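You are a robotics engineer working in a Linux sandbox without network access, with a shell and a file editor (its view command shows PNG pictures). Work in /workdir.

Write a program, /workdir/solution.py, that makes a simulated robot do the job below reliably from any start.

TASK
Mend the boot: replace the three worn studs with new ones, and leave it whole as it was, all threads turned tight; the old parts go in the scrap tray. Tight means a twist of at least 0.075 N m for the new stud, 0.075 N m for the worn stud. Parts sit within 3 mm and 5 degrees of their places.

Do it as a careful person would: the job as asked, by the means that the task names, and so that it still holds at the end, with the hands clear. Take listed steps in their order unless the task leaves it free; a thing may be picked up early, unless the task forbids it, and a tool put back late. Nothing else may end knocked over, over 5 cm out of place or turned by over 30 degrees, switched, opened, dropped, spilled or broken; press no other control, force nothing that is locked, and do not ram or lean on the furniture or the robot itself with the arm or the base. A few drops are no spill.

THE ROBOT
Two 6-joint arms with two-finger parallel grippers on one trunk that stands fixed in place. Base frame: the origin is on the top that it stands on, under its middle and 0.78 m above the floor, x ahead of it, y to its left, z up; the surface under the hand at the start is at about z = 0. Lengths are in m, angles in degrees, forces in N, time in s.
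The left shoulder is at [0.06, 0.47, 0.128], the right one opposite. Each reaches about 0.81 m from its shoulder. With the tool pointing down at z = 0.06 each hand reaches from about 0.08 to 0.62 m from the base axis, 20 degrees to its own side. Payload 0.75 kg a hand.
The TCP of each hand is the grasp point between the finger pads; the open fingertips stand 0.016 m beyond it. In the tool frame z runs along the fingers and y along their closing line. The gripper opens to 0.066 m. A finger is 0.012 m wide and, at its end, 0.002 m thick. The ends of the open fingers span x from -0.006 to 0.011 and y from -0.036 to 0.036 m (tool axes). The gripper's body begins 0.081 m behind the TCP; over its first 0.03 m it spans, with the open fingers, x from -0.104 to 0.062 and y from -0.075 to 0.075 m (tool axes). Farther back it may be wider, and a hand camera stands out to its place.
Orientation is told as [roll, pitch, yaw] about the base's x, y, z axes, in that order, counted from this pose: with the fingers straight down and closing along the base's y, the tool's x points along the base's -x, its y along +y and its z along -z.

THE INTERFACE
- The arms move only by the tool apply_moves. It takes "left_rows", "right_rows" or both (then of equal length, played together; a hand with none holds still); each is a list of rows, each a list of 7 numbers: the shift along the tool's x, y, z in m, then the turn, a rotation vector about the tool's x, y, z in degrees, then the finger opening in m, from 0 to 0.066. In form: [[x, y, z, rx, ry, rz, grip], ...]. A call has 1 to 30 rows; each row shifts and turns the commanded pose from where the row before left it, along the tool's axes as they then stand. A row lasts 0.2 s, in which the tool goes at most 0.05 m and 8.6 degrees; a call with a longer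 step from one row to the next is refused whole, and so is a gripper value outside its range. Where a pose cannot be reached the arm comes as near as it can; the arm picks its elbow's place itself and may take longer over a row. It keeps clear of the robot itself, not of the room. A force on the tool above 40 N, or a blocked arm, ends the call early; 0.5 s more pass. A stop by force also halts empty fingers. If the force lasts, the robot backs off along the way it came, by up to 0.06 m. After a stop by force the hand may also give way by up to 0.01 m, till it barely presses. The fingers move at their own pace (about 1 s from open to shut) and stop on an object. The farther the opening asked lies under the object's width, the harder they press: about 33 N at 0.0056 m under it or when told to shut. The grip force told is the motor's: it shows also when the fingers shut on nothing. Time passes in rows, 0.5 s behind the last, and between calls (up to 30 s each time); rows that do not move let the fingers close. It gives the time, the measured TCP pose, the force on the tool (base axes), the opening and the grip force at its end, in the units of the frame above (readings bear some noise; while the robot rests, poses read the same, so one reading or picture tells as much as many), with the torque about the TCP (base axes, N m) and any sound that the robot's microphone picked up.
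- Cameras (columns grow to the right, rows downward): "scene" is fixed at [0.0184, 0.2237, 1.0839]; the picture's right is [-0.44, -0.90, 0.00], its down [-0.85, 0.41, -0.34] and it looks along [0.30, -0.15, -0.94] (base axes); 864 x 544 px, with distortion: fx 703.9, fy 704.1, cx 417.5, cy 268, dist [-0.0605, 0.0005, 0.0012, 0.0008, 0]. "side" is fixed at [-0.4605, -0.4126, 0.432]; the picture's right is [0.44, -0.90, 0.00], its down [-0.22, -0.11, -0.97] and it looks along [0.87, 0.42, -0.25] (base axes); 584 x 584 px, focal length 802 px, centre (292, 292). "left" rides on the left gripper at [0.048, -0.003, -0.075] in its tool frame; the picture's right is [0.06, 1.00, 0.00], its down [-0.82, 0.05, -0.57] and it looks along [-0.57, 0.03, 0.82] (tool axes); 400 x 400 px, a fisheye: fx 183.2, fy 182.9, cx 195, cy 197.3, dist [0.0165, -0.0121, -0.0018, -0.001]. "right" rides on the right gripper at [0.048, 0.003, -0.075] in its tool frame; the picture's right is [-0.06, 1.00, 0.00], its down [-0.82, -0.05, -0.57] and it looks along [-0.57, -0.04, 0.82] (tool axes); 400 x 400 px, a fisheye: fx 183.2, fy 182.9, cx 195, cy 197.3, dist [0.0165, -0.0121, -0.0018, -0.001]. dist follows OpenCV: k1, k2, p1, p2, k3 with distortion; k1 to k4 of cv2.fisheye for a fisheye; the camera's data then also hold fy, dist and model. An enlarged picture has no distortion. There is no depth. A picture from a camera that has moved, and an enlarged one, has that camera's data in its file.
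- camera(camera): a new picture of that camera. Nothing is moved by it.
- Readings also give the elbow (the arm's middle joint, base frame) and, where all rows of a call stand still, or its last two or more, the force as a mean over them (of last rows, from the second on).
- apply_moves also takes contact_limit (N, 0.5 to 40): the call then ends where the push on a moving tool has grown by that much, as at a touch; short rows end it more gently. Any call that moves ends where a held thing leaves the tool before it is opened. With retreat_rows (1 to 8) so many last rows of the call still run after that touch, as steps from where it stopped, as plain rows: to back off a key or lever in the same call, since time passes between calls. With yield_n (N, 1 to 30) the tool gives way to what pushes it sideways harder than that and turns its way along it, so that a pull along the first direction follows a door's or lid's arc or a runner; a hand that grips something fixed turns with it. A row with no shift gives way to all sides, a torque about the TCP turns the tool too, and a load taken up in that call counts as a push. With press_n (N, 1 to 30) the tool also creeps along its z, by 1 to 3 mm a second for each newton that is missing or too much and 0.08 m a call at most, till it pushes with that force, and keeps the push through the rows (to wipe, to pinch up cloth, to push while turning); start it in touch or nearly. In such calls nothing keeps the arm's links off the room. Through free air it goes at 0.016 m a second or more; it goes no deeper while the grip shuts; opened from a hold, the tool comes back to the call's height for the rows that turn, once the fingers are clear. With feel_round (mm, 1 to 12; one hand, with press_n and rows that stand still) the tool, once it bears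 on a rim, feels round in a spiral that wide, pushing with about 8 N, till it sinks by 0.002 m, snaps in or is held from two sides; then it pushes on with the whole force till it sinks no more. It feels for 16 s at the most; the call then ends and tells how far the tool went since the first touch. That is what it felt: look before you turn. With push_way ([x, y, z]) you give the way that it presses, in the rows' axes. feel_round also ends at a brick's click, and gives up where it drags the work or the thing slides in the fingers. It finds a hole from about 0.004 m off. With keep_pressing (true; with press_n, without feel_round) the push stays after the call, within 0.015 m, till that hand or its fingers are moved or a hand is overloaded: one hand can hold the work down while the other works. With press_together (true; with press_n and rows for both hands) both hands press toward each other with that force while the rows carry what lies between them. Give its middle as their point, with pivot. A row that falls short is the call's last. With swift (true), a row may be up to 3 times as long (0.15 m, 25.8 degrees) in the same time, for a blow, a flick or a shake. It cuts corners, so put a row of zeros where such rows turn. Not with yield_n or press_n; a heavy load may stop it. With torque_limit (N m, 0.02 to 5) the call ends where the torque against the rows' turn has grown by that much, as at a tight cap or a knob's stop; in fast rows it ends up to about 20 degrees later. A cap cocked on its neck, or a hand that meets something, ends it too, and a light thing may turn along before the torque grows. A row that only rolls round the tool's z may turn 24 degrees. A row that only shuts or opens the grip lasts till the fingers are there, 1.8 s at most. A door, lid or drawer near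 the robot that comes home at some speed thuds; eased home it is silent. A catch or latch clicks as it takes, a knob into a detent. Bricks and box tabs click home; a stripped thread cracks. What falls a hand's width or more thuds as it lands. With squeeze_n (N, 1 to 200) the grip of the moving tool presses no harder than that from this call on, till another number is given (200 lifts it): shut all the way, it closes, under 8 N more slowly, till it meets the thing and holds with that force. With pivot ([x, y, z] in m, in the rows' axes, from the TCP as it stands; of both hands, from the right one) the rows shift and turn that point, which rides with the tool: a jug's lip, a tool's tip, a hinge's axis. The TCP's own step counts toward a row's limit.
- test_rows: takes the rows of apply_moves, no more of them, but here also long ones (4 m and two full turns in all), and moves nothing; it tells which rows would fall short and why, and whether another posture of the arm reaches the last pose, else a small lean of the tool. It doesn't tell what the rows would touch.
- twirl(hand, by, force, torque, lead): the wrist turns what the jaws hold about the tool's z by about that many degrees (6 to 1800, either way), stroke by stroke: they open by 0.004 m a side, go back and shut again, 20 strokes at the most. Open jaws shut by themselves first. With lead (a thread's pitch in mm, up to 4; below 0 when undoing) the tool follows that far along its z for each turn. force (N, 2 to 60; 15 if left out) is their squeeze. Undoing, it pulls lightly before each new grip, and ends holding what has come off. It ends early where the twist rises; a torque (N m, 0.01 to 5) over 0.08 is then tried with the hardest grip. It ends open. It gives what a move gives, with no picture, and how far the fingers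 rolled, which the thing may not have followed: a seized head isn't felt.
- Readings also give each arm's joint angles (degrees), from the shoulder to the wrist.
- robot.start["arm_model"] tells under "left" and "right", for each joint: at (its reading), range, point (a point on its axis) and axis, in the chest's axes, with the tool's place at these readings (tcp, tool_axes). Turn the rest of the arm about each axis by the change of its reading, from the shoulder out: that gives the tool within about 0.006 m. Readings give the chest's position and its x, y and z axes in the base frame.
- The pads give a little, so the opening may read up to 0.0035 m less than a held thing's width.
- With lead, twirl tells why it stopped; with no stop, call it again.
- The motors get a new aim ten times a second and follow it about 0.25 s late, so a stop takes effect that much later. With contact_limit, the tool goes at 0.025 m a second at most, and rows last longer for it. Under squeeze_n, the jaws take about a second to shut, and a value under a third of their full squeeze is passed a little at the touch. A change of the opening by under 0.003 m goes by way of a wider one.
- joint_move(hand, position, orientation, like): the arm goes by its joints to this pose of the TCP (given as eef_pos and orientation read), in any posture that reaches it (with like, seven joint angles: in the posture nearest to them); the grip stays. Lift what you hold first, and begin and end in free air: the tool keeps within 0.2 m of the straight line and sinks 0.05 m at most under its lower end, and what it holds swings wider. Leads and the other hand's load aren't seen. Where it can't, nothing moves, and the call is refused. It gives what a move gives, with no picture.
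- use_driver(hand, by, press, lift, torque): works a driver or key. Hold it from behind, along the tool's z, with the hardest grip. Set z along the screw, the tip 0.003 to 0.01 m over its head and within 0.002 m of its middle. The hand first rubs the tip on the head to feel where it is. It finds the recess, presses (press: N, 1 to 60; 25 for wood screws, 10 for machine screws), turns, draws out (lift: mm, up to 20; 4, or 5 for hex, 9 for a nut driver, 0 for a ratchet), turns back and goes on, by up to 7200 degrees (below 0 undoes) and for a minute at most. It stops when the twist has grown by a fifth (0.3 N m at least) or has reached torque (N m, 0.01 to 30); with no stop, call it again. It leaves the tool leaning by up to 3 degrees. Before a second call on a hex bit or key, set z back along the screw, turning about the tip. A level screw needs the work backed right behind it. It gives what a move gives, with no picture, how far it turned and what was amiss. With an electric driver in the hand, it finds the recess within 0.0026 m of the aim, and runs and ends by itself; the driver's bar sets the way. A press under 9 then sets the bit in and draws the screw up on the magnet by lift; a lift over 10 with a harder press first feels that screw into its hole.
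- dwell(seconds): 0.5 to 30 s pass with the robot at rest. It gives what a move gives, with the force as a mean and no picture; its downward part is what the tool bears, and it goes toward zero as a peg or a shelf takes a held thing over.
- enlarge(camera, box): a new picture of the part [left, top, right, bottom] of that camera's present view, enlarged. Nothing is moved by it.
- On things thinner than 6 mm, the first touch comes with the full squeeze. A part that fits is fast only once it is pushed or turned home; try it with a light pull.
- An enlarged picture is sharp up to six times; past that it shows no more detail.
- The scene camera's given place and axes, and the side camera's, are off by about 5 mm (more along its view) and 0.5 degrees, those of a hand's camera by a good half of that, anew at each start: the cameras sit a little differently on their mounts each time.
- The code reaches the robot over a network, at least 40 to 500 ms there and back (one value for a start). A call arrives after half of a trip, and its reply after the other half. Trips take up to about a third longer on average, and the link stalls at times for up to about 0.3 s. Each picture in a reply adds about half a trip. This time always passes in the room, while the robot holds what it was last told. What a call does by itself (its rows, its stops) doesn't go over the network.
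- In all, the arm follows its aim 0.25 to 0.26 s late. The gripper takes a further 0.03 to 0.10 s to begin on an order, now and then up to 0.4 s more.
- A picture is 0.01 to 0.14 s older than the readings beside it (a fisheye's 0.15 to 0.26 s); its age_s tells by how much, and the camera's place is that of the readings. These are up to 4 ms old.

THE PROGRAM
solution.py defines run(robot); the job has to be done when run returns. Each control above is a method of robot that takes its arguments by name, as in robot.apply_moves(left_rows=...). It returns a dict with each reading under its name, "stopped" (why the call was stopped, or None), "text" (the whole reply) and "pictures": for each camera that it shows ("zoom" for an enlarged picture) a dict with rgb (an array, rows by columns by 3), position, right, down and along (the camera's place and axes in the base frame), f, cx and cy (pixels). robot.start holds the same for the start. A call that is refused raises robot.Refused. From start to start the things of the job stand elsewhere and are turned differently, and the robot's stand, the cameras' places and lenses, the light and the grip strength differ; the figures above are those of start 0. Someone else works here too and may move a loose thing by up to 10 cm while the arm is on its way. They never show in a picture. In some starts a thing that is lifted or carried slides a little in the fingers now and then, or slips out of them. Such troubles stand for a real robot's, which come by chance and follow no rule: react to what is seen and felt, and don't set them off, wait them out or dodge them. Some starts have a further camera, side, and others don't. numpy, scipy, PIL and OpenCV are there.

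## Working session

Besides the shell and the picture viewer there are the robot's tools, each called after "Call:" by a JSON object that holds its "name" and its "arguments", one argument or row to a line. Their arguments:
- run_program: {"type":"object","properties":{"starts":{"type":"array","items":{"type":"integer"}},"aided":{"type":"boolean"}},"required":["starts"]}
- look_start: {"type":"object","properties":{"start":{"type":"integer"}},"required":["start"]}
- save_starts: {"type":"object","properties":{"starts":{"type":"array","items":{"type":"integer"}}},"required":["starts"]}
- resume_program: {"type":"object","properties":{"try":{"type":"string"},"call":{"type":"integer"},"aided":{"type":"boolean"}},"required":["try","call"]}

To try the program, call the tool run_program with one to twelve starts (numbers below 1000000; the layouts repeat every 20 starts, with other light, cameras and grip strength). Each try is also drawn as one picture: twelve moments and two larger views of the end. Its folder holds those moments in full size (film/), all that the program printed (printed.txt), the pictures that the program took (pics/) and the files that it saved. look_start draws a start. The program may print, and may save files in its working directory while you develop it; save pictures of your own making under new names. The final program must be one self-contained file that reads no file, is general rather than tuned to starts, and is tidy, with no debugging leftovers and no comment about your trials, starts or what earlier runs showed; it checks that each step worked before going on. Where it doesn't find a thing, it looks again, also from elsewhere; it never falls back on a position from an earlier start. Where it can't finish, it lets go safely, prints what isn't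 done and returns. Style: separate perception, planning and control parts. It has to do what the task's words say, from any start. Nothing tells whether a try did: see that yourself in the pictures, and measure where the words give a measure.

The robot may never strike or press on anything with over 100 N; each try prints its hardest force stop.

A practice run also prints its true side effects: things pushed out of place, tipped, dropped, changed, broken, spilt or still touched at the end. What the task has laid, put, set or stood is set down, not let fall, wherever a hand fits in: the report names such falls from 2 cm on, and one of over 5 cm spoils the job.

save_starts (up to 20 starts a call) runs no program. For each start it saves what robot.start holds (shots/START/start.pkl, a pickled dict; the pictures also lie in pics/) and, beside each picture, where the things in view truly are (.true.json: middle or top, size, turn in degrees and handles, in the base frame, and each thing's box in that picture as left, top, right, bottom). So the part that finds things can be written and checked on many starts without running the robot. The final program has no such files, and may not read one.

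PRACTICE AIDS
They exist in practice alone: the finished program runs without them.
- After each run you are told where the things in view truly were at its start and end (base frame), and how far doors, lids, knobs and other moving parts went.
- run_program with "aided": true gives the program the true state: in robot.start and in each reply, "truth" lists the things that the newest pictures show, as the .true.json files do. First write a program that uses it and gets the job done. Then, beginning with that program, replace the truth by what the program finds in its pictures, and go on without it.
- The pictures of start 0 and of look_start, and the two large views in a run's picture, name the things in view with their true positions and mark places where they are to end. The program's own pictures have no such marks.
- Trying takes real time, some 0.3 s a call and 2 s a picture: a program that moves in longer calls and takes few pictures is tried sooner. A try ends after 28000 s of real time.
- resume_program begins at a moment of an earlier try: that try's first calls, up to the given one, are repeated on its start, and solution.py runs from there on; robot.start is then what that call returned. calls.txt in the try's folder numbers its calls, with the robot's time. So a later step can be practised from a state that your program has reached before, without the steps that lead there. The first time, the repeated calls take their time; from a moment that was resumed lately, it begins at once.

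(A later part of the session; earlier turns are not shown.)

```bash
cd /workdir && ls && wc -l src/*.py && cat build.sh && cat src/1_geometry.py src/2_perception.py
```

```text
__pycache__
build.sh
dev
mk.sh
o.sh
old
pics
runs
s.sh
shots
solution.py
src
start0
tools
v.sh
  101 src/1_geometry.py
  418 src/2_perception.py
  305 src/3_estimation.py
  151 src/4_planning.py
  244 src/5_control.py
  212 src/6_looking.py
  339 src/7_job.py
   71 src/dev.py
 1841 total
#!/bin/sh
# usage: build.sh dev|final [out]
cd /workdir
out=${2:-solution.py}
if [ "$1" = final ]; then cat src/[0-9]_*.py | grep -v '#DEV' > $out; else cat src/[0-9]_*.py src/dev.py > $out; fi
python3 -m py_compile $out && wc -l $out
"""Mend a football boot: change its worn studs for new ones and put the old ones in the scrap tray.

Parts: geometry, perception (pictures -> things), estimation (things and arms in one frame),
planning (which hand, how it is held), control (moves and wrist strokes), and the job itself.
Lengths are in m and angles in degrees, except where a name or a comment says mm.
"""
import itertools
from dataclasses import dataclass, field

import cv2
import numpy as np
from scipy.ndimage import map_coordinates
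from scipy.spatial.transform import Rotation


# ======================================================================================
# Geometry
# ======================================================================================

MM = 1e-3
RAD = np.pi / 180
UP = np.array([0.0, 0.0, 1.0])
POINT_DOWN = np.diag([-1.0, 1.0, -1.0])     # the tool's axes at orientation zero


class Trouble(Exception):
    """A step that could not be done; the text says which."""


def norm(v):
    return np.linalg.norm(v, axis=-1)


def unit(v):
    return v / np.maximum(norm(v), 1e-12)[..., None]


def skew(v):
    return np.array([[0, -v[2], v[1]], [v[2], 0, -v[0]], [-v[1], v[0], 0]])


def turn(vector):
    """Rotation matrix of a rotation vector in degrees."""
    angle = np.sqrt(np.dot(vector, vector)) + 1e-12
    k = skew(np.asarray(vector) / angle)
    return np.eye(3) + np.sin(angle * RAD) * k + (1 - np.cos(angle * RAD)) * k @ k


def turn_vector(matrix):
    return Rotation.from_matrix(matrix).as_rotvec() / RAD


def turn_between(a, b):
    """The shortest rotation vector that takes direction a to direction b."""
    axis = np.cross(a, b)
    return unit(axis) * np.arctan2(norm(axis), np.dot(a, b)) / RAD


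def wrap(angle, period=360):
    return (angle + period / 2) % period - period / 2


def orthonormal(columns):
    u, _, vt = np.linalg.svd(np.column_stack(columns).astype(float))
    return u @ vt


def level(xy, z):
    """Points given by x and y, at the height z."""
    xy = np.asarray(xy, float)[..., :2]
    return np.concatenate([xy, np.full(xy.shape[:-1] + (1,), z)], -1)


@dataclass
class Pose:
    p: np.ndarray
    R: np.ndarray

    def __matmul__(self, other):
        if isinstance(other, Pose):
            return Pose(self.p + self.R @ other.p, self.R @ other.R)
        return self.p + np.asarray(other) @ self.R.T

    def inverse(self):
        return Pose(-self.R.T @ self.p, self.R.T)

    def shifted(self, by):
        return Pose(self.p + by, self.R)

    @staticmethod
    def about(point, vector):
        """A turn about an axis through the point."""
        R = turn(vector)
        return Pose(point - R @ point, R)


def read_tool(reading, side):
    angles = Rotation.from_euler("xyz", reading[side + "_orientation"], degrees=True)
    return Pose(np.array(reading[side + "_eef_pos"], float), angles.as_matrix() @ POINT_DOWN)


# ======================================================================================
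# Perception
# ======================================================================================

# The parts, in mm. A stud's origin lies on its axis, on the face that seats.
HEX_RADIUS, HEX_HEIGHT, SHANK_LENGTH, PITCH = 9.6, 9.6, 6.0, 1.0
CAPS = {"new": (7.8, 5.3, 7.8), "worn": (7.75, 6.8, 2.0)}      # lower radius, upper radius, height
BOSS_RADIUS, INSERT_RADIUS = 9.85, 4.75
# Edges of the left or right finger, from its pad: the tip, and the two that run back from it.
FINGER_EDGES = [((8.43, 0, 16.5), (-1.16, 0, 16.6)), ((-1.16, 0, 16.6), (-8.28, 2.03, -3.5)),
                ((8.43, 2.7, 16.5), (12.07, 10.8, -1.5))]
# Hue range and least saturation.
COLOURS = {"red": (-14, 14, 0.34), "blue": (192, 232, 0.28), "yellow": (38, 58, 0.56)}
# Colour, and the ranges of width and length.
THINGS = {"sole": ("red", (0.05, 0.16), (0.18, 0.40)), "rack": ("blue", (0.025, 0.07), (0.08, 0.22)),
          "tray": ("yellow", (0.06, 0.115), (0.09, 0.155))}


class View:
    """A picture with the pose of its camera, by default the pose that came with it."""

    def __init__(self, picture, pose=None):
        self.picture = picture
        self.rgb = picture["rgb"]
        self.size = np.array(self.rgb.shape[1::-1])
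        self.focal = np.array([picture["f"], picture.get("fy", picture["f"])])
        self.centre = np.array([picture["cx"], picture["cy"]]) - 0.5
        self.pose = pose or Pose(np.array(picture["position"], float),
                                 orthonormal([picture[k] for k in ("right", "down", "along")]))

    def pixels(self, points):
        d = (points - self.pose.p) @ self.pose.R
        k = self.picture.get("dist")
        if self.picture.get("model") == "fisheye":
            t = np.arctan2(norm(d[..., :2]), d[..., 2])
            q = unit(d[..., :2]) * (t * np.polyval([*k[3::-1], 1], t * t))[..., None]
        else:
            q = d[..., :2] / np.maximum(d[..., 2:], 1e-6)
            if k is not None:
                x, y = np.moveaxis(np.clip(q, -1.5, 1.5), -1, 0)
                r2 = x * x + y * y
                q = q * np.polyval([k[4], k[1], k[0], 1], r2)[..., None] + np.stack(
                    [2 * k[2] * x * y + k[3] * (r2 + 2 * x * x), k[2] * (r2 + 2 * y * y) + 2 * k[3] * x * y], -1)
        return q * self.focal + self.centre

    def shows(self, points, margin=2):
        u = self.pixels(points)
        ahead = unit(points - self.pose.p) @ self.pose.R[:, 2] > 0.42
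        return ahead & (u > margin).all(-1) & (u < self.size - 1 - margin).all(-1)

    def colours(self, points):
        u = self.pixels(points).astype(np.float32)
        return cv2.remap(self.rgb, u[..., 0], u[..., 1], cv2.INTER_CUBIC, borderMode=cv2.BORDER_REPLICATE)

    def box(self, points, margin):
        """The part of the picture to enlarge so that it holds the points with a margin round them."""
        points = np.atleast_2d(points)
        u = self.pixels(points)
        half = np.ptp(u, axis=0) / 2 + self.focal * margin / norm(points - self.pose.p).min()
        half = np.clip(half, self.size.min() / 12, self.size / 2)
        middle = np.clip((u.min(0) + u.max(0)) / 2, half, self.size - half)
        return [int(v) for v in (*(middle - half), *(middle + half))]


def meet_level(origin, direction, z):
    return origin + direction * (z - origin[2]) / direction[..., 2:]


# ---- Coloured things -----------------------------------------------------------------

class TopView:
    """A picture redrawn as a map of the level plane through a point."""

    def __init__(self, view, middle, half, step=0.002):
        self.step, self.z = step, middle[2]
        self.origin = middle[:2] - half
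        n = int(2 * half / step) + 1
        points = self.points(np.stack(np.meshgrid(np.arange(n), np.arange(n)), -1))
        self.seen = view.shows(points)
        self.rgb = view.colours(points)

    def points(self, cells):
        return level(self.origin + np.asarray(cells) * self.step, self.z)

    def cells(self, points):
        return (np.asarray(points)[..., :2] - self.origin) / self.step

    def mask(self, colour):
        low, high, saturation = COLOURS[colour]
        hsv = cv2.cvtColor(cv2.GaussianBlur(self.rgb, (0, 0), 0.7).astype(np.float32) / 255, cv2.COLOR_RGB2HSV)
        hue = abs(wrap(hsv[..., 0] - (low + high) / 2)) < (high - low) / 2
        return (hue & (hsv[..., 1] > saturation) & (hsv[..., 2] > 0.1) & self.seen).astype(np.uint8)

    def blobs(self, colour, width, length):
        """Outlines of that colour whose width and length lie in these ranges."""
        mask = cv2.morphologyEx(self.mask(colour), cv2.MORPH_CLOSE, np.ones((3, 3), np.uint8))
        mask = cv2.morphologyEx(mask, cv2.MORPH_OPEN, np.ones((3, 3), np.uint8))
        outlines, _ = cv2.findContours(mask, cv2.RETR_EXTERNAL, cv2.CHAIN_APPROX_NONE)
        found = []
        for outline in outlines:
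            box = cv2.minAreaRect(outline)
            short, long = np.sort(box[1]) * self.step
            if width[0] < short < width[1] and length[0] < long < length[1] \
                    and cv2.contourArea(outline) > 0.55 * box[1][0] * box[1][1]:
                found.append(Blob(self.points(cv2.convexHull(outline)[:, 0]), self.points(cv2.boxPoints(box))))
        return found


@dataclass
class Blob:
    outline: np.ndarray
    corners: np.ndarray

    @property
    def middle(self):
        return self.corners.mean(0)

    def depth_of(self, points):
        """How far the points lie inside the outline, seen from above (below zero: outside)."""
        outline = (self.outline[:, :2] / MM).astype(np.float32)
        return np.array([cv2.pointPolygonTest(outline, (float(x), float(y)), True)
                         for x, y in np.atleast_2d(points)[:, :2] / MM]) * MM


def find_thing(view, name, near):
    """The outline of the sole, the rack or the tray that lies nearest to a point, in that point's plane."""
    return min(TopView(view, near, 0.4).blobs(*THINGS[name]), key=lambda blob: norm(blob.middle - near), default=None)


def free_spots(view, tray):
    """Points well inside the tray, each with its distance to the nearest thing that lies there."""
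    top = TopView(view, tray.middle, 0.07)
    room = cv2.distanceTransform(top.mask("yellow"), cv2.DIST_L2, 3) * top.step
    cells = np.array(list(itertools.product(range(0, len(room), 5), repeat=2)))
    cells = cells[tray.depth_of(top.points(cells)) > 0.027]
    return [(top.points(cell), room[cell[1], cell[0]]) for cell in cells]


# ---- Studs and sockets, by their outlines --------------------------------------------

def circle(radius, z, count, start=0.0):
    a = start + np.arange(count) * 2 * np.pi / count
    return (np.stack([radius * np.cos(a), radius * np.sin(a), np.full(count, float(z))], 1),
            np.stack([-np.sin(a), np.cos(a), 0 * a], 1))


def line(a, b, count):
    a, b = np.asarray(a, float), np.asarray(b, float)
    return a + (b - a) * (np.arange(count)[:, None] + 0.5) / count, np.tile(unit(b - a), (count, 1))


def hidden_by_cone(points, eye, r0, z0, r1, z1, sides):
    """Which points a many-sided cone stump hides from the eye."""
    a = (np.arange(sides) + 0.5) * 2 * np.pi / sides
    inner = np.cos(np.pi / sides)
    slope = (r0 - r1) * inner / (z1 - z0)
    normals = np.vstack([np.stack([np.cos(a), np.sin(a), np.full(sides, slope)], 1), UP, -UP])
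    offsets = np.r_[np.full(sides, r0 * inner + slope * z0), z1, -z0]
    rate = unit(eye - points) @ normals.T
    t = (offsets - points @ normals.T) / np.where(abs(rate) < 1e-9, 1e-9, rate)
    return np.where(rate < 0, t, 0).max(1).clip(0) < np.where(rate >= 0, t, 1e9).min(1)


def edges_of(kind, eye, on_boss):
    """Points and tangents of the edges that an eye sees of a stud or socket, in its own frame, in mm."""
    parts = [circle(BOSS_RADIUS, 0, 40)] if on_boss else []
    if kind == "socket":
        parts.append(circle(INSERT_RADIUS, 0, 40))
        return tuple(np.vstack(column) for column in zip(*parts))
    r0, r1, height = CAPS[kind]
    top = HEX_HEIGHT + height
    corners, _ = circle(HEX_RADIUS, HEX_HEIGHT, 6)
    down = -HEX_HEIGHT * UP
    for a, b in zip(corners, np.roll(corners, 1, 0)):
        parts += [line(a, b, 8), line(a, a + down, 6), line(a + down, b + down, 6)]
    parts.append(circle(r1, top, 32))
    grazing = (r0 - (r0 - r1) / height * (eye[2] - HEX_HEIGHT)) / max(norm(eye[:2]), 1e-9)
    if abs(grazing) < 0.97:
        for a in np.arctan2(eye[1], eye[0]) + np.arccos(grazing) * np.array([1, -1]):
            out = np.array([np.cos(a), np.sin(a), 0])
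            parts.append(line(r0 * out + HEX_HEIGHT * UP, r1 * out + top * UP, max(2, int(height))))
    points, tangents = (np.vstack(column) for column in zip(*parts))
    hidden = (hidden_by_cone(points, eye, HEX_RADIUS - 0.1, 0, HEX_RADIUS - 0.1, HEX_HEIGHT - 0.05, 6)
              | hidden_by_cone(points, eye, r0 - 0.1, HEX_HEIGHT - 0.1, r1 - 0.1, top - 0.05, 24))
    return points[~hidden], tangents[~hidden]


def height_of(kind):
    return (HEX_HEIGHT + CAPS[kind][2]) * MM


def mark_of(kind):
    """The point of a stud or socket whose bearing the pictures give best, from its seat."""
    return UP * (HEX_HEIGHT + CAPS[kind][2] / 2) * MM if kind in CAPS else 0 * UP


def pixels_per_mm(view, point):
    across = unit(np.cross(point - view.pose.p, view.pose.R[:, 1]))
    return norm(view.pixels(point + across * MM) - view.pixels(point))


class Patch:
    """The surroundings of a point, redrawn as if the camera looked right at it, with their edges."""

    def __init__(self, view, point, half_mm, scale):
        self.eye, self.scale = view.pose.p, scale                 # scale: pixels per mm
        self.distance = norm(point - self.eye)
        z = unit(point - self.eye)
        x = unit(np.cross(view.pose.R[:, 1], z))
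        self.axes = np.column_stack([x, np.cross(z, x), z])
        self.focal, self.half = scale * self.distance / MM, int(half_mm * scale)
        self.grain = scale / pixels_per_mm(view, point)           # size of a picture's pixel here
        steps = np.arange(-self.half, self.half + 1)
        points = self.eye + self.ray(np.stack(np.meshgrid(steps, steps), -1))
        self.rgb, seen = view.colours(points), view.shows(points)
        smooth = cv2.GaussianBlur(np.sqrt(self.rgb.astype(np.float32) + 8), (0, 0), max(0.8, 0.5 * self.grain))
        gx, gy = (cv2.Sobel(smooth, -1, *order) / 8 * seen[..., None] for order in ((1, 0), (0, 1)))
        self.tensor = [(gx * gx).sum(2), (gx * gy).sum(2), (gy * gy).sum(2)]
        contrast = np.sqrt(self.tensor[0] + self.tensor[2])[seen]
        self.faint = (np.percentile(contrast, 75) if seen.any() else 1) + 1e-3
        self.maps = {}

    def ray(self, offset):
        """Direction of the pixel that lies so far from the middle."""
        offset = np.asarray(offset) / self.focal
        return unit(np.concatenate([offset, np.ones_like(offset[..., :1])], -1)) @ self.axes.T

    def offsets(self, points):
        d = (points - self.eye) @ self.axes
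        return self.focal * d[..., :2] / d[..., 2:]

    def draw(self, pose, points, tangents):
        """Edge points (mm, in the pose's frame) as places and normals in the patch, and which were kept."""
        u = self.offsets(pose @ (points * MM))
        along = self.offsets(pose @ ((points + 0.1 * tangents) * MM)) - u
        kept = norm(along) > 0.025 * self.scale
        return u[kept], unit(along[kept])[:, ::-1] * [-1, 1], kept

    def agreement(self, tensor, normal):
        """Near 1 where a clear edge has this normal, below 0 where one runs across it."""
        xx, xy, yy = tensor
        across = xx * normal[..., 0] ** 2 + 2 * xy * normal[..., 0] * normal[..., 1] + yy * normal[..., 1] ** 2
        contrast = np.sqrt(xx + yy)
        return (2 * across - xx - yy) / (contrast + 1e-6) / (contrast + self.faint)

    def sample(self, u):
        return [map_coordinates(t, [u[..., 1] + self.half, u[..., 0] + self.half], order=1) for t in self.tensor]

    def search(self, u, normals, reach):
        """The mean agreement of an outline, for each shift of up to so many pixels."""
        total = np.zeros((2 * reach + 1, 2 * reach + 1), np.float32)
        bins = np.round(np.arctan2(normals[:, 1], normals[:, 0]) / np.pi * 12).astype(int) % 12
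        for (x, y), k in zip(np.round(u).astype(int) + self.half, bins):
            if k not in self.maps:
                a = k * np.pi / 12
                self.maps[k] = self.agreement(self.tensor, np.array([np.cos(a), np.sin(a)])).astype(np.float32)
            if min(x, y) >= reach and max(x, y) + reach <= 2 * self.half:
                total += self.maps[k][y - reach:y + reach + 1, x - reach:x + reach + 1]
        return total / len(u)

    def nearest_edges(self, u, normals, reach):
        """For each point, how far along its normal the best edge lies, and how good that is."""
        steps = np.linspace(-reach, reach, int(4 * reach) * 2 + 1)
        tensor = self.sample(u[:, None] + steps[None, :, None] * normals[:, None])
        agree = self.agreement(tensor, normals[:, None])
        height = np.sqrt(tensor[0] + tensor[2]) * np.clip(agree, 0, 1)
        ridge = (height[:, 1:-1] > height[:, :-2]) & (height[:, 1:-1] >= height[:, 2:])
        merit = np.where(ridge, agree[:, 1:-1] * np.exp(-0.5 * (steps[1:-1] / reach) ** 2), 0)
        best = merit.argmax(1) + 1
        a, b, c = (height[np.arange(len(u)), best + k] for k in (-1, 0, 1))
        fine = np.clip(0.5 * (a - c) / np.minimum(a - 2 * b + c, -1e-9), -1, 1)
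        return steps[best] + (steps[1] - steps[0]) * fine, merit.max(1).clip(0)


def peaks(scores, least, apart, count):
    """The best separate maxima of a search, as (score, shift)."""
    rows, columns = np.nonzero((scores >= cv2.dilate(scores, np.ones((apart, apart)))) & (scores > least))
    best = np.argsort(-scores[rows, columns])[:count]
    return [(scores[rows[k], columns[k]], np.array([columns[k], rows[k]]) - len(scores) // 2) for k in best]


@dataclass
class Sighting:
    kind: str
    pose: Pose          # of the seat, at the distance that the outline's size gives
    score: float

    @property
    def mark(self):
        return self.pose @ mark_of(self.kind)

    @property
    def yaw(self):
        return np.arctan2(self.pose.R[1, 0], self.pose.R[0, 0]) / RAD % 60


def locate(view, guess, kind, on_boss, window_mm, spins=(0,), size_spread=0.015, tilt_spread=0.05):
    """Fit the outline of a stud or socket near a guessed pose, first trying it at each of the spins."""
    mark = mark_of(kind)
    native = pixels_per_mm(view, guess @ mark)
    patch = Patch(view, guess @ mark, 22 + window_mm, float(np.clip(1.5 * native, 2.5, 6)))

    def outline(pose):
        points, tangents = edges_of(kind, pose.inverse() @ patch.eye / MM, on_boss)
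        u, normals, kept = patch.draw(pose, points, tangents)
        return u, normals, points[kept] * MM

    starts = []
    for spin in spins:
        pose = guess @ Pose.about(mark, spin * UP)
        scores = patch.search(*outline(pose)[:2], int(window_mm * patch.scale))
        starts += [(score, shift, pose.R) for score, shift in peaks(scores, -1, 3, 1)]
    _, shift, R = max(starts, key=lambda start: start[0])

    state = np.r_[shift, np.zeros(4)]           # shift in the patch, growth, turn about its own axes
    noise = max(0.2, 0.25 / native) * patch.scale
    prior = np.r_[0.01, 0.01, (noise / np.array([size_spread, tilt_spread, tilt_spread, 8])) ** 2]

    def pose_of(x):
        axes = R @ turn(x[3:])
        return Pose(patch.eye + patch.ray(x[:2]) * patch.distance / (1 + x[2]) - axes @ mark, axes)

    for step in range(6):
        pose = pose_of(state)
        u, normals, points = outline(pose)
        reach = max(0.9, 0.9 / native) if step < 3 else max(0.6, 0.7 / native)
        gap, quality = patch.nearest_edges(u, normals, reach * patch.scale)
        slopes = np.column_stack([((patch.offsets(pose_of(state + 0.01 * e) @ points) - u) * normals).sum(1) / 0.01
                                  for e in np.eye(6)])
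        change = np.zeros(6)
        for _ in range(4):
            weight = quality / (1 + ((gap - slopes @ change) / noise) ** 2)
            change = np.linalg.solve(slopes.T @ (slopes * weight[:, None]) + np.diag(prior),
                                     slopes.T @ (weight * gap) - prior * state * [0, 0, 1, 1, 1, 0])
        state = state + change
    u, normals, _ = outline(pose_of(state))
    score = float(patch.agreement(patch.sample(u), normals).mean())
    debug_patch(patch, u, "%s %.2f s%.3f" % (kind, score, state[2]))  #DEV
    return Sighting(kind, pose_of(state), score)


ANY_SPIN = tuple(np.arange(0, 60, 10.0))


def candidates(view, guess, kind, on_boss, window_mm, spins=(0,), count=5):
    """Roughly where such a thing may be within a wide window, as (score, direction from the camera)."""
    patch = Patch(view, guess @ mark_of(kind), 20 + window_mm, 1.5)
    scores = []
    for spin in spins:
        pose = Pose(guess.p, guess.R @ turn(spin * UP))
        u, normals, _ = patch.draw(pose, *edges_of(kind, pose.inverse() @ patch.eye / MM, on_boss))
        scores.append(patch.search(u, normals, int(1.5 * window_mm)))
    return [(score, patch.ray(shift)) for score, shift in peaks(np.max(scores, 0), 0.15, 13, count)]


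def looks_worn(view, sighting):
    """Worn studs are brown all over, new ones are bare metal."""
    top = np.vstack([circle(radius, HEX_HEIGHT + 2, 24)[0] for radius in (2, 3.5, 5, 6.5, 7.5)]) * MM
    hue, saturation, _ = cv2.cvtColor(view.colours((sighting.pose @ top)[None]).astype(np.float32) / 255,
                                      cv2.COLOR_RGB2HSV)[0].T
    return np.mean((hue > 12) & (hue < 55) & (saturation > 0.2)) > 0.52


def merit(view, fit):
    return fit.score + 0.3 * (fit.kind == "socket" or looks_worn(view, fit) == (fit.kind == "worn"))


def kind_at(view, seat, rise):
    """What stands at a seat of the boot: a new or a worn stud, or nothing but the socket. None if unclear."""
    fits = [locate(view, Pose(seat + rise, np.eye(3)), kind, False, 6, ANY_SPIN) for kind in CAPS]
    best = max(fits + [locate(view, Pose(seat, np.eye(3)), "socket", True, 6)], key=lambda fit: merit(view, fit))
    return best.kind if best.score > 0.3 else None


def scan(view, blob, kinds, on_boss, least=0.38):
    """All studs of these kinds that stand within a blob."""
    z, eye = blob.middle[2], view.pose.p
    low, high = blob.outline.min(0), blob.outline.max(0)
    tiles = [np.array([x, y, z]) for x in np.arange(low[0] + 0.03, high[0] + 0.03, 0.06)
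             for y in np.arange(low[1] + 0.03, high[1] + 0.03, 0.06)]
    rough = [(score, meet_level(eye, ray, z + mark_of(kind)[2]) - mark_of(kind))
             for tile in tiles if blob.depth_of(tile)[0] > -0.045 for kind in kinds
             for score, ray in candidates(view, Pose(tile, np.eye(3)), kind, on_boss, 38, ANY_SPIN, 3)]
    tried, found = [], []
    for score, seat in sorted(rough, key=lambda r: -r[0]):
        if score < 0.7 * least or blob.depth_of(seat)[0] < -0.006 or not view.shows(seat, 15) \
                or any(norm(seat - other) < 0.008 for other in tried):
            continue
        tried.append(seat)
        fits = [locate(view, Pose(seat, np.eye(3)), kind, on_boss, 6, ANY_SPIN, 0.06) for kind in kinds]
        found.append(max(fits, key=lambda fit: merit(view, fit)))
    kept = []
    for fit in sorted(found, key=lambda f: -f.score):
        place = meet_level(eye, fit.pose.p - eye, z)
        if fit.score > least and all(norm(place - other) > 0.02 for other, _ in kept):
            kept.append((place, fit))
    return [fit for _, fit in kept]


def locate_finger(view, opening, sign):
    """Where a finger shows in a view posed in the tool's frame: (its point, its direction, score)."""
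    parts = [line(a, b, 14) for a, b in FINGER_EDGES]
    points, tangents = (np.vstack(column) * [1, sign, 1] for column in zip(*parts))
    pad = Pose(np.array([0, sign * opening / 2, 0]), np.eye(3))
    middle = pad @ (points.mean(0) * MM)
    patch = Patch(view, middle, 34, 4)
    u, normals, _ = patch.draw(pad, points, tangents)
    score, shift = peaks(patch.search(u, normals, 44), -1, 3, 1)[0]
    for _ in range(3):
        moved = pad.shifted(patch.eye + patch.ray(shift) * patch.distance - middle)
        u, normals, _ = patch.draw(moved, points, tangents)
        gap, quality = patch.nearest_edges(u, normals, 3.0)
        weight = quality / (1 + gap ** 2)
        shift = shift + np.linalg.lstsq(normals * weight[:, None], gap * weight, rcond=None)[0]
    debug_patch(patch, u, "finger %.2f" % score)  #DEV
    return middle, patch.ray(shift), score
```

```bash
cd /workdir && cat src/3_estimation.py src/4_planning.py
```

```text
# ======================================================================================
# Estimation
# ======================================================================================

SIDES = ("left", "right")
JOINTS = [0, 1, 3, 4, 5, 6]                 # the joints that move, among the seven that are read
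FINGERTIPS = 0.0165                         # how far they stand beyond the TCP
THREAD = 360 * SHANK_LENGTH / PITCH         # the angle from a thread's first catch to its seat
BENCH = np.array([0.35, 0.0, 0.0])          # the middle of what both hands can reach
ROUGH_LEVELS = {True: 0.138, False: 0.025}  # heights at which seats on the boot and in the rack are first sought


def read_joints(reading, side):
    return np.array(reading[side + "_joint angles"], float)[JOINTS]


class Chain:
    """An arm as its model describes it."""

    def __init__(self, start, side):
        model, chest = start["arm_model"][side], np.array(start["chest position"])
        self.zero = np.array(model["at"])[JOINTS]
        self.points = np.array(model["point"])[JOINTS] + chest
        self.axes = unit(np.array(model["axis"], float)[JOINTS])
        self.tool = Pose(np.array(model["tcp"]) + chest, orthonormal(model["tool_axes"]))
        _, self.shoulder, elbow, _, wrist, _ = self.points
        self.span = norm(elbow - self.shoulder) + norm(wrist - elbow)
        self.hand_length = norm(self.tool.p - wrist)
        self.roll_sign = np.sign(self.axes[5] @ self.tool.R[:, 2])

    def forward(self, joints):
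        """The tool's pose, and a point and the direction of each joint's axis."""
        moved, points, axes = Pose(np.zeros(3), np.eye(3)), [], []
        for point, axis, angle in zip(self.points, self.axes, joints - self.zero):
            points.append(moved @ point)
            axes.append(moved.R @ axis)
            moved = moved @ Pose.about(point, axis * angle)
        return moved @ self.tool, np.array(points), np.array(axes)

    def inverse(self, goal, joints):
        """The joint angles near the given ones that put the tool at the goal."""
        for _ in range(30):
            tool, points, axes = self.forward(joints)
            error = np.r_[goal.p - tool.p, 0.2 * RAD * turn_vector(goal.R @ tool.R.T)]
            if norm(error) < 1e-5:
                break
            slopes = RAD * np.vstack([np.cross(axes, tool.p - points).T, 0.2 * axes.T])
            step = np.linalg.solve(slopes.T @ slopes + 1e-9 * np.eye(6), slopes.T @ error)
            joints = joints + step * min(1, 15 / abs(step).max())
            joints[2] = max(joints[2], 15)      # the elbow is never quite straight
        return joints

    @staticmethod
    def loads(points, axes):
        """Roughly the torque of the links' weight about each joint."""
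        masses = np.array([(points[1] + points[2]) / 2, (points[2] + points[4]) / 2, points[5]])
        return np.array([7.5 * (np.cross(masses[first:] - point, -UP) @ axis).sum()
                         for point, axis, first in zip(points, axes, (0, 0, 1, 2, 2, 2))])


@dataclass(eq=False)
class Place:
    """A seat on the boot or in the rack. Its kind is what stands there: new, worn, socket or None."""
    kind: str
    on_boot: bool
    yaw: float
    slots: np.ndarray
    slack: float = 0.0          # the angle by which its stud is undone
    begun: bool = False         # work on it has begun and is not finished

    @property
    def rise(self):
        return UP * PITCH * MM * np.clip(self.slack, 0, THREAD) / 360 * (self.kind in CAPS)

    @property
    def mark(self):
        return mark_of(self.kind) + self.rise

    @property
    def on_boss(self):
        return self.on_boot and self.rise[2] < MM


@dataclass
class Bearing:
    mark: np.ndarray
    ray: np.ndarray             # in the camera's axes
    spread: float
    distance: float = None


@dataclass
class Look:
    side: str                   # a hand, or None for the scene camera
    joints: np.ndarray
    read: Pose
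    own: np.ndarray             # slots of the error that this look has to itself
    board: np.ndarray           # slots of the board's shift at its time
    bearings: dict = field(default_factory=dict)


class Survey:
    """One least-squares estimate of where the seats are and of how arms and cameras misread their poses.

    An arm's readings err by an offset and a bending under load in each joint, and its camera sits
    askew on its mount. The board may be nudged whenever a hand has worked on it.
    """

    def __init__(self, start):
        self.value, self.prior, self.spread = np.zeros(0), np.zeros(0), np.zeros(0)
        self.covariance = np.zeros((0, 0))
        self.looks, self.fixes, self.last_look = [], [], {}
        self.chains = {side: Chain(start, side) for side in SIDES}
        self.mounts = {side: read_tool(start, side).inverse() @ View(start["pictures"][side]).pose for side in SIDES}
        self.offsets = {side: self.unknown(0, [1, 1.5, 1.5, 2.5, 2.5, 3.5]) for side in SIDES}
        self.bending = {side: self.unknown(0, [0.01, 0.25, 0.3, 0.6, 0.6, 0.01]) for side in SIDES}
        self.askew = {side: self.unknown(0, [0.003] * 3 + [0.35] * 3) for side in SIDES}
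        self.scene = self.unknown(0, [0.006] * 3 + [0.5] * 3)
        self.size_bias = self.unknown(0, [0.004])
        self.levels = {}
        self.board = self.unknown(0, [1e-5, 1e-5, 1e-3])

    def unknown(self, prior, spread):
        """Add unknowns and give their slots."""
        count, prior = len(spread), np.broadcast_to(prior, len(spread))
        self.value, self.prior = np.r_[self.value, prior], np.r_[self.prior, prior]
        self.spread = np.r_[self.spread, spread]
        self.covariance = np.pad(self.covariance, (0, count))
        self.covariance[-count:, -count:] = np.diag(np.square(spread))
        return np.arange(len(self.value) - count, len(self.value))

    # ---- The seats

    def add_place(self, kind, on_boot, yaw, seat):
        if on_boot not in self.levels:
            self.levels[on_boot] = self.unknown(seat[2], [0.012])
        xy = (self.board_pose(self.board).inverse() @ seat)[:2]
        return Place(kind, on_boot, yaw, np.r_[self.unknown(xy, [0.05, 0.05]), self.levels[on_boot]])

    def board_was_touched(self):
        self.board = self.unknown(self.value[self.board], [0.0012, 0.0012, 0.3])

    def board_was_moved(self, motion):
        pose = motion @ self.board_pose(self.board)
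        self.board = self.unknown([*(pose @ BENCH - BENCH)[:2], turn_vector(pose.R)[2]], [0.02, 0.02, 5])

    def board_pose(self, board):
        x, y, angle = self.value[board]
        return Pose.about(BENCH, angle * UP).shifted([x, y, 0])

    def height(self, on_boot):
        return self.value[self.levels[on_boot][0]] if on_boot in self.levels else ROUGH_LEVELS[on_boot]

    def seat(self, place, board=None):
        return self.board_pose(self.board if board is None else board) @ self.value[place.slots]

    def stud_pose(self, place):
        return Pose(self.seat(place) + place.rise, turn(place.yaw * UP))

    # ---- The arms and cameras

    def misreading(self, side, joints):
        """The motion that takes the read pose of a tool to its true one, with the joints' axes and loads."""
        _, points, axes = self.chains[side].forward(joints)
        loads = Chain.loads(points, axes)
        errors = self.value[self.offsets[side]] + self.value[self.bending[side]] * loads
        motion = Pose(np.zeros(3), np.eye(3))
        for point, axis, error in zip(points, axes, errors):
            motion = motion @ Pose.about(point, axis * error)
        return motion, points, axes, loads

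    def correction(self, side, joints):
        """The misreading, with what the hand's last look showed beyond it."""
        motion = self.misreading(side, joints)[0]
        if side not in self.last_look:
            return motion
        look = self.last_look[side]
        own = self.value[look.own]
        return Pose.about(look.read @ self.mounts[side].p, own[3:]).shifted(own[:3]) @ motion

    def mount(self, side):
        """The pose of a hand's camera in its tool's frame."""
        askew = self.value[self.askew[side]]
        return Pose(self.mounts[side].p + askew[:3], turn(askew[3:]) @ self.mounts[side].R)

    def hand_look(self, side, reading):
        own = self.unknown(0, [0.0003] * 3 + [0.15] * 3)
        self.looks.append(Look(side, read_joints(reading, side), read_tool(reading, side), own, self.board))
        self.last_look[side] = self.looks[-1]
        return self.looks[-1]

    def scene_look(self, picture):
        self.looks.append(Look(None, None, View(picture).pose, self.scene, self.board))
        return self.looks[-1]

    def camera(self, look):
        """The true pose of a look's camera, and how its place and turn depend on the unknowns."""
        slopes = np.zeros((6, len(self.value)))
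        slopes[:, look.own] = np.diag([1, 1, 1, RAD, RAD, RAD])
        pose = look.read
        if look.side:
            motion, points, axes, loads = self.misreading(look.side, look.joints)
            mount = self.mount(look.side)
            pose = motion @ look.read @ mount
            by_joint = RAD * np.vstack([np.cross(axes, look.read @ mount.p - points).T, axes.T])
            slopes[:, self.offsets[look.side]] = by_joint
            slopes[:, self.bending[look.side]] = by_joint * loads
            slopes[:3, self.askew[look.side][:3]] = look.read.R
            slopes[3:, self.askew[look.side][3:]] = look.read.R * RAD
        own = self.value[look.own]
        return Pose(pose.p + own[:3], turn(own[3:]) @ pose.R), slopes

    def sight_line(self, look, camera, place, mark):
        """Direction and distance of a place's mark from the camera, and the slopes of both (log distance)."""
        pose, by_camera = camera
        seat = self.seat(place, look.board)
        distance, ray = norm(seat + mark - pose.p), unit(seat + mark - pose.p)
        apart = -by_camera[:3]
        board = self.board_pose(look.board)
        apart[:, place.slots] += board.R
        apart[:, look.board] += np.column_stack([*np.eye(3)[:2], RAD * np.cross(UP, seat - board @ BENCH)])
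        return ray, distance, apart / distance + skew(ray) @ by_camera[3:], ray @ apart / distance

    def fix_mount(self, side, point, ray):
        """Note that a hand's camera sees this point of the tool in this direction (tool frame)."""
        mount, slots = self.mount(side), self.askew[side]
        distance, expected = norm(point - mount.p), unit(point - mount.p)
        across = across_of(expected)
        slopes = np.hstack([-across / distance, across @ skew(expected) * RAD])
        spread = 0.00015 / distance
        self.fixes.append((slots, slopes / spread, (across @ ray + slopes @ self.value[slots]) / spread))

    def solve(self):
        for _ in range(3):
            rows, gaps = [np.diag(1 / self.spread)], [(self.prior - self.value) / self.spread]
            for slots, slopes, target in self.fixes:
                rows.append(np.zeros((len(slopes), len(self.value))))
                rows[-1][:, slots] = slopes
                gaps.append(target - slopes @ self.value[slots])
            trusted = sum(map(len, gaps))
            for look in filter(lambda look: look.bearings, self.looks):
                camera = self.camera(look)
                for place, seen in look.bearings.items():
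                    ray, distance, by_ray, by_distance = self.sight_line(look, camera, place, seen.mark)
                    across = across_of(camera[0].R @ seen.ray)
                    rows.append(across @ by_ray / seen.spread)
                    gaps.append(-across @ ray / seen.spread)
                    if seen.distance:
                        by_distance[self.size_bias] += 1
                        rows.append(by_distance[None] / 0.007)
                        gaps.append((np.log(seen.distance / distance) - self.value[self.size_bias]) / 0.007)
            A, b = np.vstack(rows) * self.spread, np.concatenate(gaps)
            weight = np.ones(len(b))
            for _ in range(5):          # bearings that fit badly count less and less
                normal = (A * weight[:, None]).T @ A
                step = np.linalg.solve(normal, A.T @ (weight * b))
                weight[trusted:] = 1 / (1 + ((b - A @ step)[trusted:] / 2.5) ** 2)
            self.value = self.value + step * self.spread
        self.covariance = np.linalg.inv(normal) * np.outer(self.spread, self.spread)


def across_of(direction):
    first = unit(np.cross(direction, np.eye(3)[abs(direction).argmin()]))
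    return np.array([first, np.cross(direction, first)])


def board_motion(old, new):
    """The smallest level motion that takes the most old points onto new ones."""
    def cost(motion):
        moved = motion @ old
        return np.minimum(norm(moved[:, None] - new).min(1), 0.015).sum() + 0.02 * norm(moved - old).mean()
    motions = [Pose(np.zeros(3), np.eye(3))]
    for (a, b), (c, d) in itertools.product(itertools.combinations(old, 2), itertools.permutations(new, 2)):
        if abs(norm(b - a) - norm(d - c)) < 0.012 and np.dot(b - a, d - c) > 0:
            motions.append(Pose.about((a + b) / 2, turn_between(b - a, d - c)).shifted((c + d - a - b) / 2))
    return min(motions, key=cost)


def consistent_choice(options, covariance):
    """From (index, score, offset, spread) options pick at most one per index, such that all agree.

    The covariance is that of the offsets, two numbers per index.
    """
    best = (0, [])
    for seed in options:
        mean, cov, chosen, total, left = np.zeros(len(covariance)), covariance, [], 0, [seed]
        while left:
            gains = []
            for index, score, offset, spread in left:
                k = slice(2 * index, 2 * index + 2)
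                weight = np.linalg.inv(cov[k, k] + spread ** 2 * np.eye(2))
                gains.append((40 * (score - 0.14) - (offset - mean[k]) @ weight @ (offset - mean[k]) / 2, k, weight))
            pick = max(range(len(left)), key=lambda n: gains[n][0])
            gain, k, weight = gains[pick]
            if chosen and gain < 0:
                break
            chosen.append(left[pick])
            total += gain
            mean = mean + cov[:, k] @ weight @ (left[pick][2] - mean[k])
            cov = cov - cov[:, k] @ weight @ cov[k]
            left = [option for option in options if all(option[0] != other[0] for other in chosen)]
        best = max(best, (total, chosen), key=lambda entry: entry[0])
    return best[1]


# ======================================================================================
# Planning
# ======================================================================================

# A hand is placed by its pinch (the point on its axis between the ends of the pads), the way
# it points, and its twist (its roll from the arm's own plane; a rising twist tightens).
PINCH = 0.015                   # the pinch, from the TCP
PINCH_HEIGHT = 0.0055           # where it takes a stud, above the stud's seat
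HOVER = 0.07                    # height above the boot's seats at which a hand looks and travels
TWIST_LIMIT = 155
FLATS_TURN = 30                 # the pads lie flat on a stud this far round from its outline's yaw
ELBOW_MARGIN = 0.020            # the wrist stays so far inside the arm's span
# Blocks that stand out of the gripper, as x, y and z ranges in the tool frame.
GRIPPER_BLOCKS = [((-0.018, 0.018), (-0.075, 0.075), (-0.097, -0.070)),
                  ((0.0, 0.062), (-0.008, 0.008), (-0.100, -0.070)),
                  ((-0.104, -0.060), (-0.022, 0.022), (-0.135, -0.095)),
                  ((-0.020, 0.020), (-0.035, 0.035), (-0.070, -0.020))]
GRIPPER_POINTS = np.array([point for block in GRIPPER_BLOCKS for point in
                           itertools.product(*(np.linspace(*span, 3) for span in block))])


def pinch_of(pose):
    return pose.p + PINCH * pose.R[:, 2]


def lean_of(pose):
    return norm(turn_between(-UP, pose.R[:, 2]))


class Reach:
    """The poses that one arm can take."""

    def __init__(self, chain):
        self.chain = chain

    def outward(self, point):
        return unit(level(point - self.chain.shoulder, 0))

    def heading(self, point):
        out = self.outward(point)
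        return np.arctan2(out[1], out[0]) / RAD

    def twist_of(self, pose):
        upright = turn(turn_between(pose.R[:, 2], -UP)) @ pose.R
        return wrap(self.heading(pinch_of(pose)) - np.arctan2(-upright[0, 1], upright[1, 1]) / RAD)

    def stretch(self, point, R):
        """The pose with its pinch at the point and these axes, leaned outward as far as the reach needs."""
        sideways = np.cross(self.outward(point), UP)
        for lean in np.arange(0, 60, 0.5):
            axes = turn(sideways * lean) @ R
            wrist = point - axes[:, 2] * (self.chain.hand_length + PINCH)
            if norm(wrist - self.chain.shoulder) < self.chain.span - ELBOW_MARGIN:
                break
        return Pose(point - PINCH * axes[:, 2], axes)

    def axes(self, point, twist, pointing=-UP):
        return turn(turn_between(-UP, pointing)) @ turn((self.heading(point) - twist) * UP) @ POINT_DOWN

    def stance(self, point, twist=0.0, pointing=-UP):
        return self.stretch(point, self.axes(point, twist, pointing))

    def leg(self, start, goal, step=0.025):
        """Poses along the straight way from start to goal, each within reach."""
        a, b = pinch_of(start), pinch_of(goal)
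        first, last = self.twist_of(start), self.twist_of(goal)
        count = int(max(1, np.ceil(norm(b - a) / step), np.ceil(abs(last - first) / 30)))
        return [self.stance(a + (b - a) * t, first + (last - first) * t,
                            unit(start.R[:, 2] * (1 - t) + goal.R[:, 2] * t))
                for t in np.arange(1, count) / count] + [goal]

    def above(self, pose, z):
        return self.stretch(level(pinch_of(pose), z), pose.R)

    def raised(self, pose, height):
        return self.above(pose, pinch_of(pose)[2] + height)


@dataclass
class Boot:
    """The room that the boot takes up."""
    sole: Blob
    top: float

    def clearance(self, pose):
        points = pose @ GRIPPER_POINTS
        return np.maximum(-self.sole.depth_of(points) - 0.005, points[:, 2] - self.top).min()

    def hides(self, eye, point):
        return point[2] < self.top - 0.04 and self.sole.depth_of(meet_level(eye, point - eye, self.top))[0] > -0.02


def crowding(boot, pose):
    """A cost that grows as the gripper comes near the boot."""
    return (max(0.0, 0.016 - boot.clearance(pose)) / 0.004) ** 2


def in_clear_view(tool, mount, point, opening, holding):
    """Whether a hand's camera sees a stud at the point past its own fingers, and steeply enough."""
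    ray = tool.inverse() @ point - mount.p
    if norm(ray) > 0.33 or unit(tool.R @ ray)[2] > -0.45 or unit(ray) @ mount.R[:, 2] < 0.5:
        return False
    share = (FINGERTIPS - mount.p[2]) / ray[2]
    x, y, _ = mount.p + share * ray
    radius = HEX_RADIUS * MM * share
    return x - radius > 0.008 - 0.2 * max(0, abs(y) - opening / 2) or (not holding and abs(y) + radius < opening / 2)


def work_lean(reach, seat):
    return lean_of(reach.stance(seat + PINCH_HEIGHT * UP))


def effort(reach, seat):
    """A cost of working at a seat with this arm."""
    return work_lean(reach, seat) + 20 * norm(seat - reach.chain.shoulder)


def plan_pick(reach, boot, stud, socket):
    """(cost, pose) to take a spare stud such that it will stand upright when the hand leans at the socket."""
    tilt = turn([0, work_lean(reach, socket) / np.cos((180 - TWIST_LIMIT) * RAD), 0])
    point = stud.p + (PINCH_HEIGHT - 0.0005) * UP
    options = []
    for yaw in FLATS_TURN + np.arange(0, 360, 60):
        wanted = stud.R @ turn(yaw * UP) @ POINT_DOWN @ tilt
        pose = reach.stretch(point, wanted)
        if abs(reach.twist_of(pose)) <= TWIST_LIMIT:
            askew = abs(np.arcsin(pose.R[2, 1]) / RAD)        # the pads should be level across
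            options.append((askew + 0.5 * norm(turn_vector(pose.R @ wanted.T)) + crowding(boot, pose), pose))
    return min(options, key=lambda option: option[0])


def plan_entry(reach, held, seat):
    """The pose that holds a stud (held: its pose in the tool frame) upright with its seat at the point."""
    straighten = turn(turn_between(-held.R[:, 2], UP))
    options = []
    for twist in np.arange(-TWIST_LIMIT, 31, 15.0):
        wanted = reach.axes(seat, twist) @ straighten
        R = reach.stretch(seat + wanted @ (PINCH * UP - held.p), wanted).R
        options.append((norm(turn_vector(R @ wanted.T)) + twist / 70, Pose(seat - R @ held.p, R)))
    return min(options, key=lambda option: option[0])[1]


def plan_drop(reach, boot, point):
    """(cost, pose) with the pinch at a point in the tray."""
    toward = unit(level(boot.sole.middle - point, 0))
    poses = [reach.stance(point, twist, unit(slope * toward - UP))
             for twist in np.arange(-150, 151, 30.0) for slope in (0, 0.2)]
    return min(((0.6 * lean_of(pose) + crowding(boot, pose) - 10 * min(boot.clearance(pose), 0.05), pose)
                for pose in poses), key=lambda option: option[0])
```

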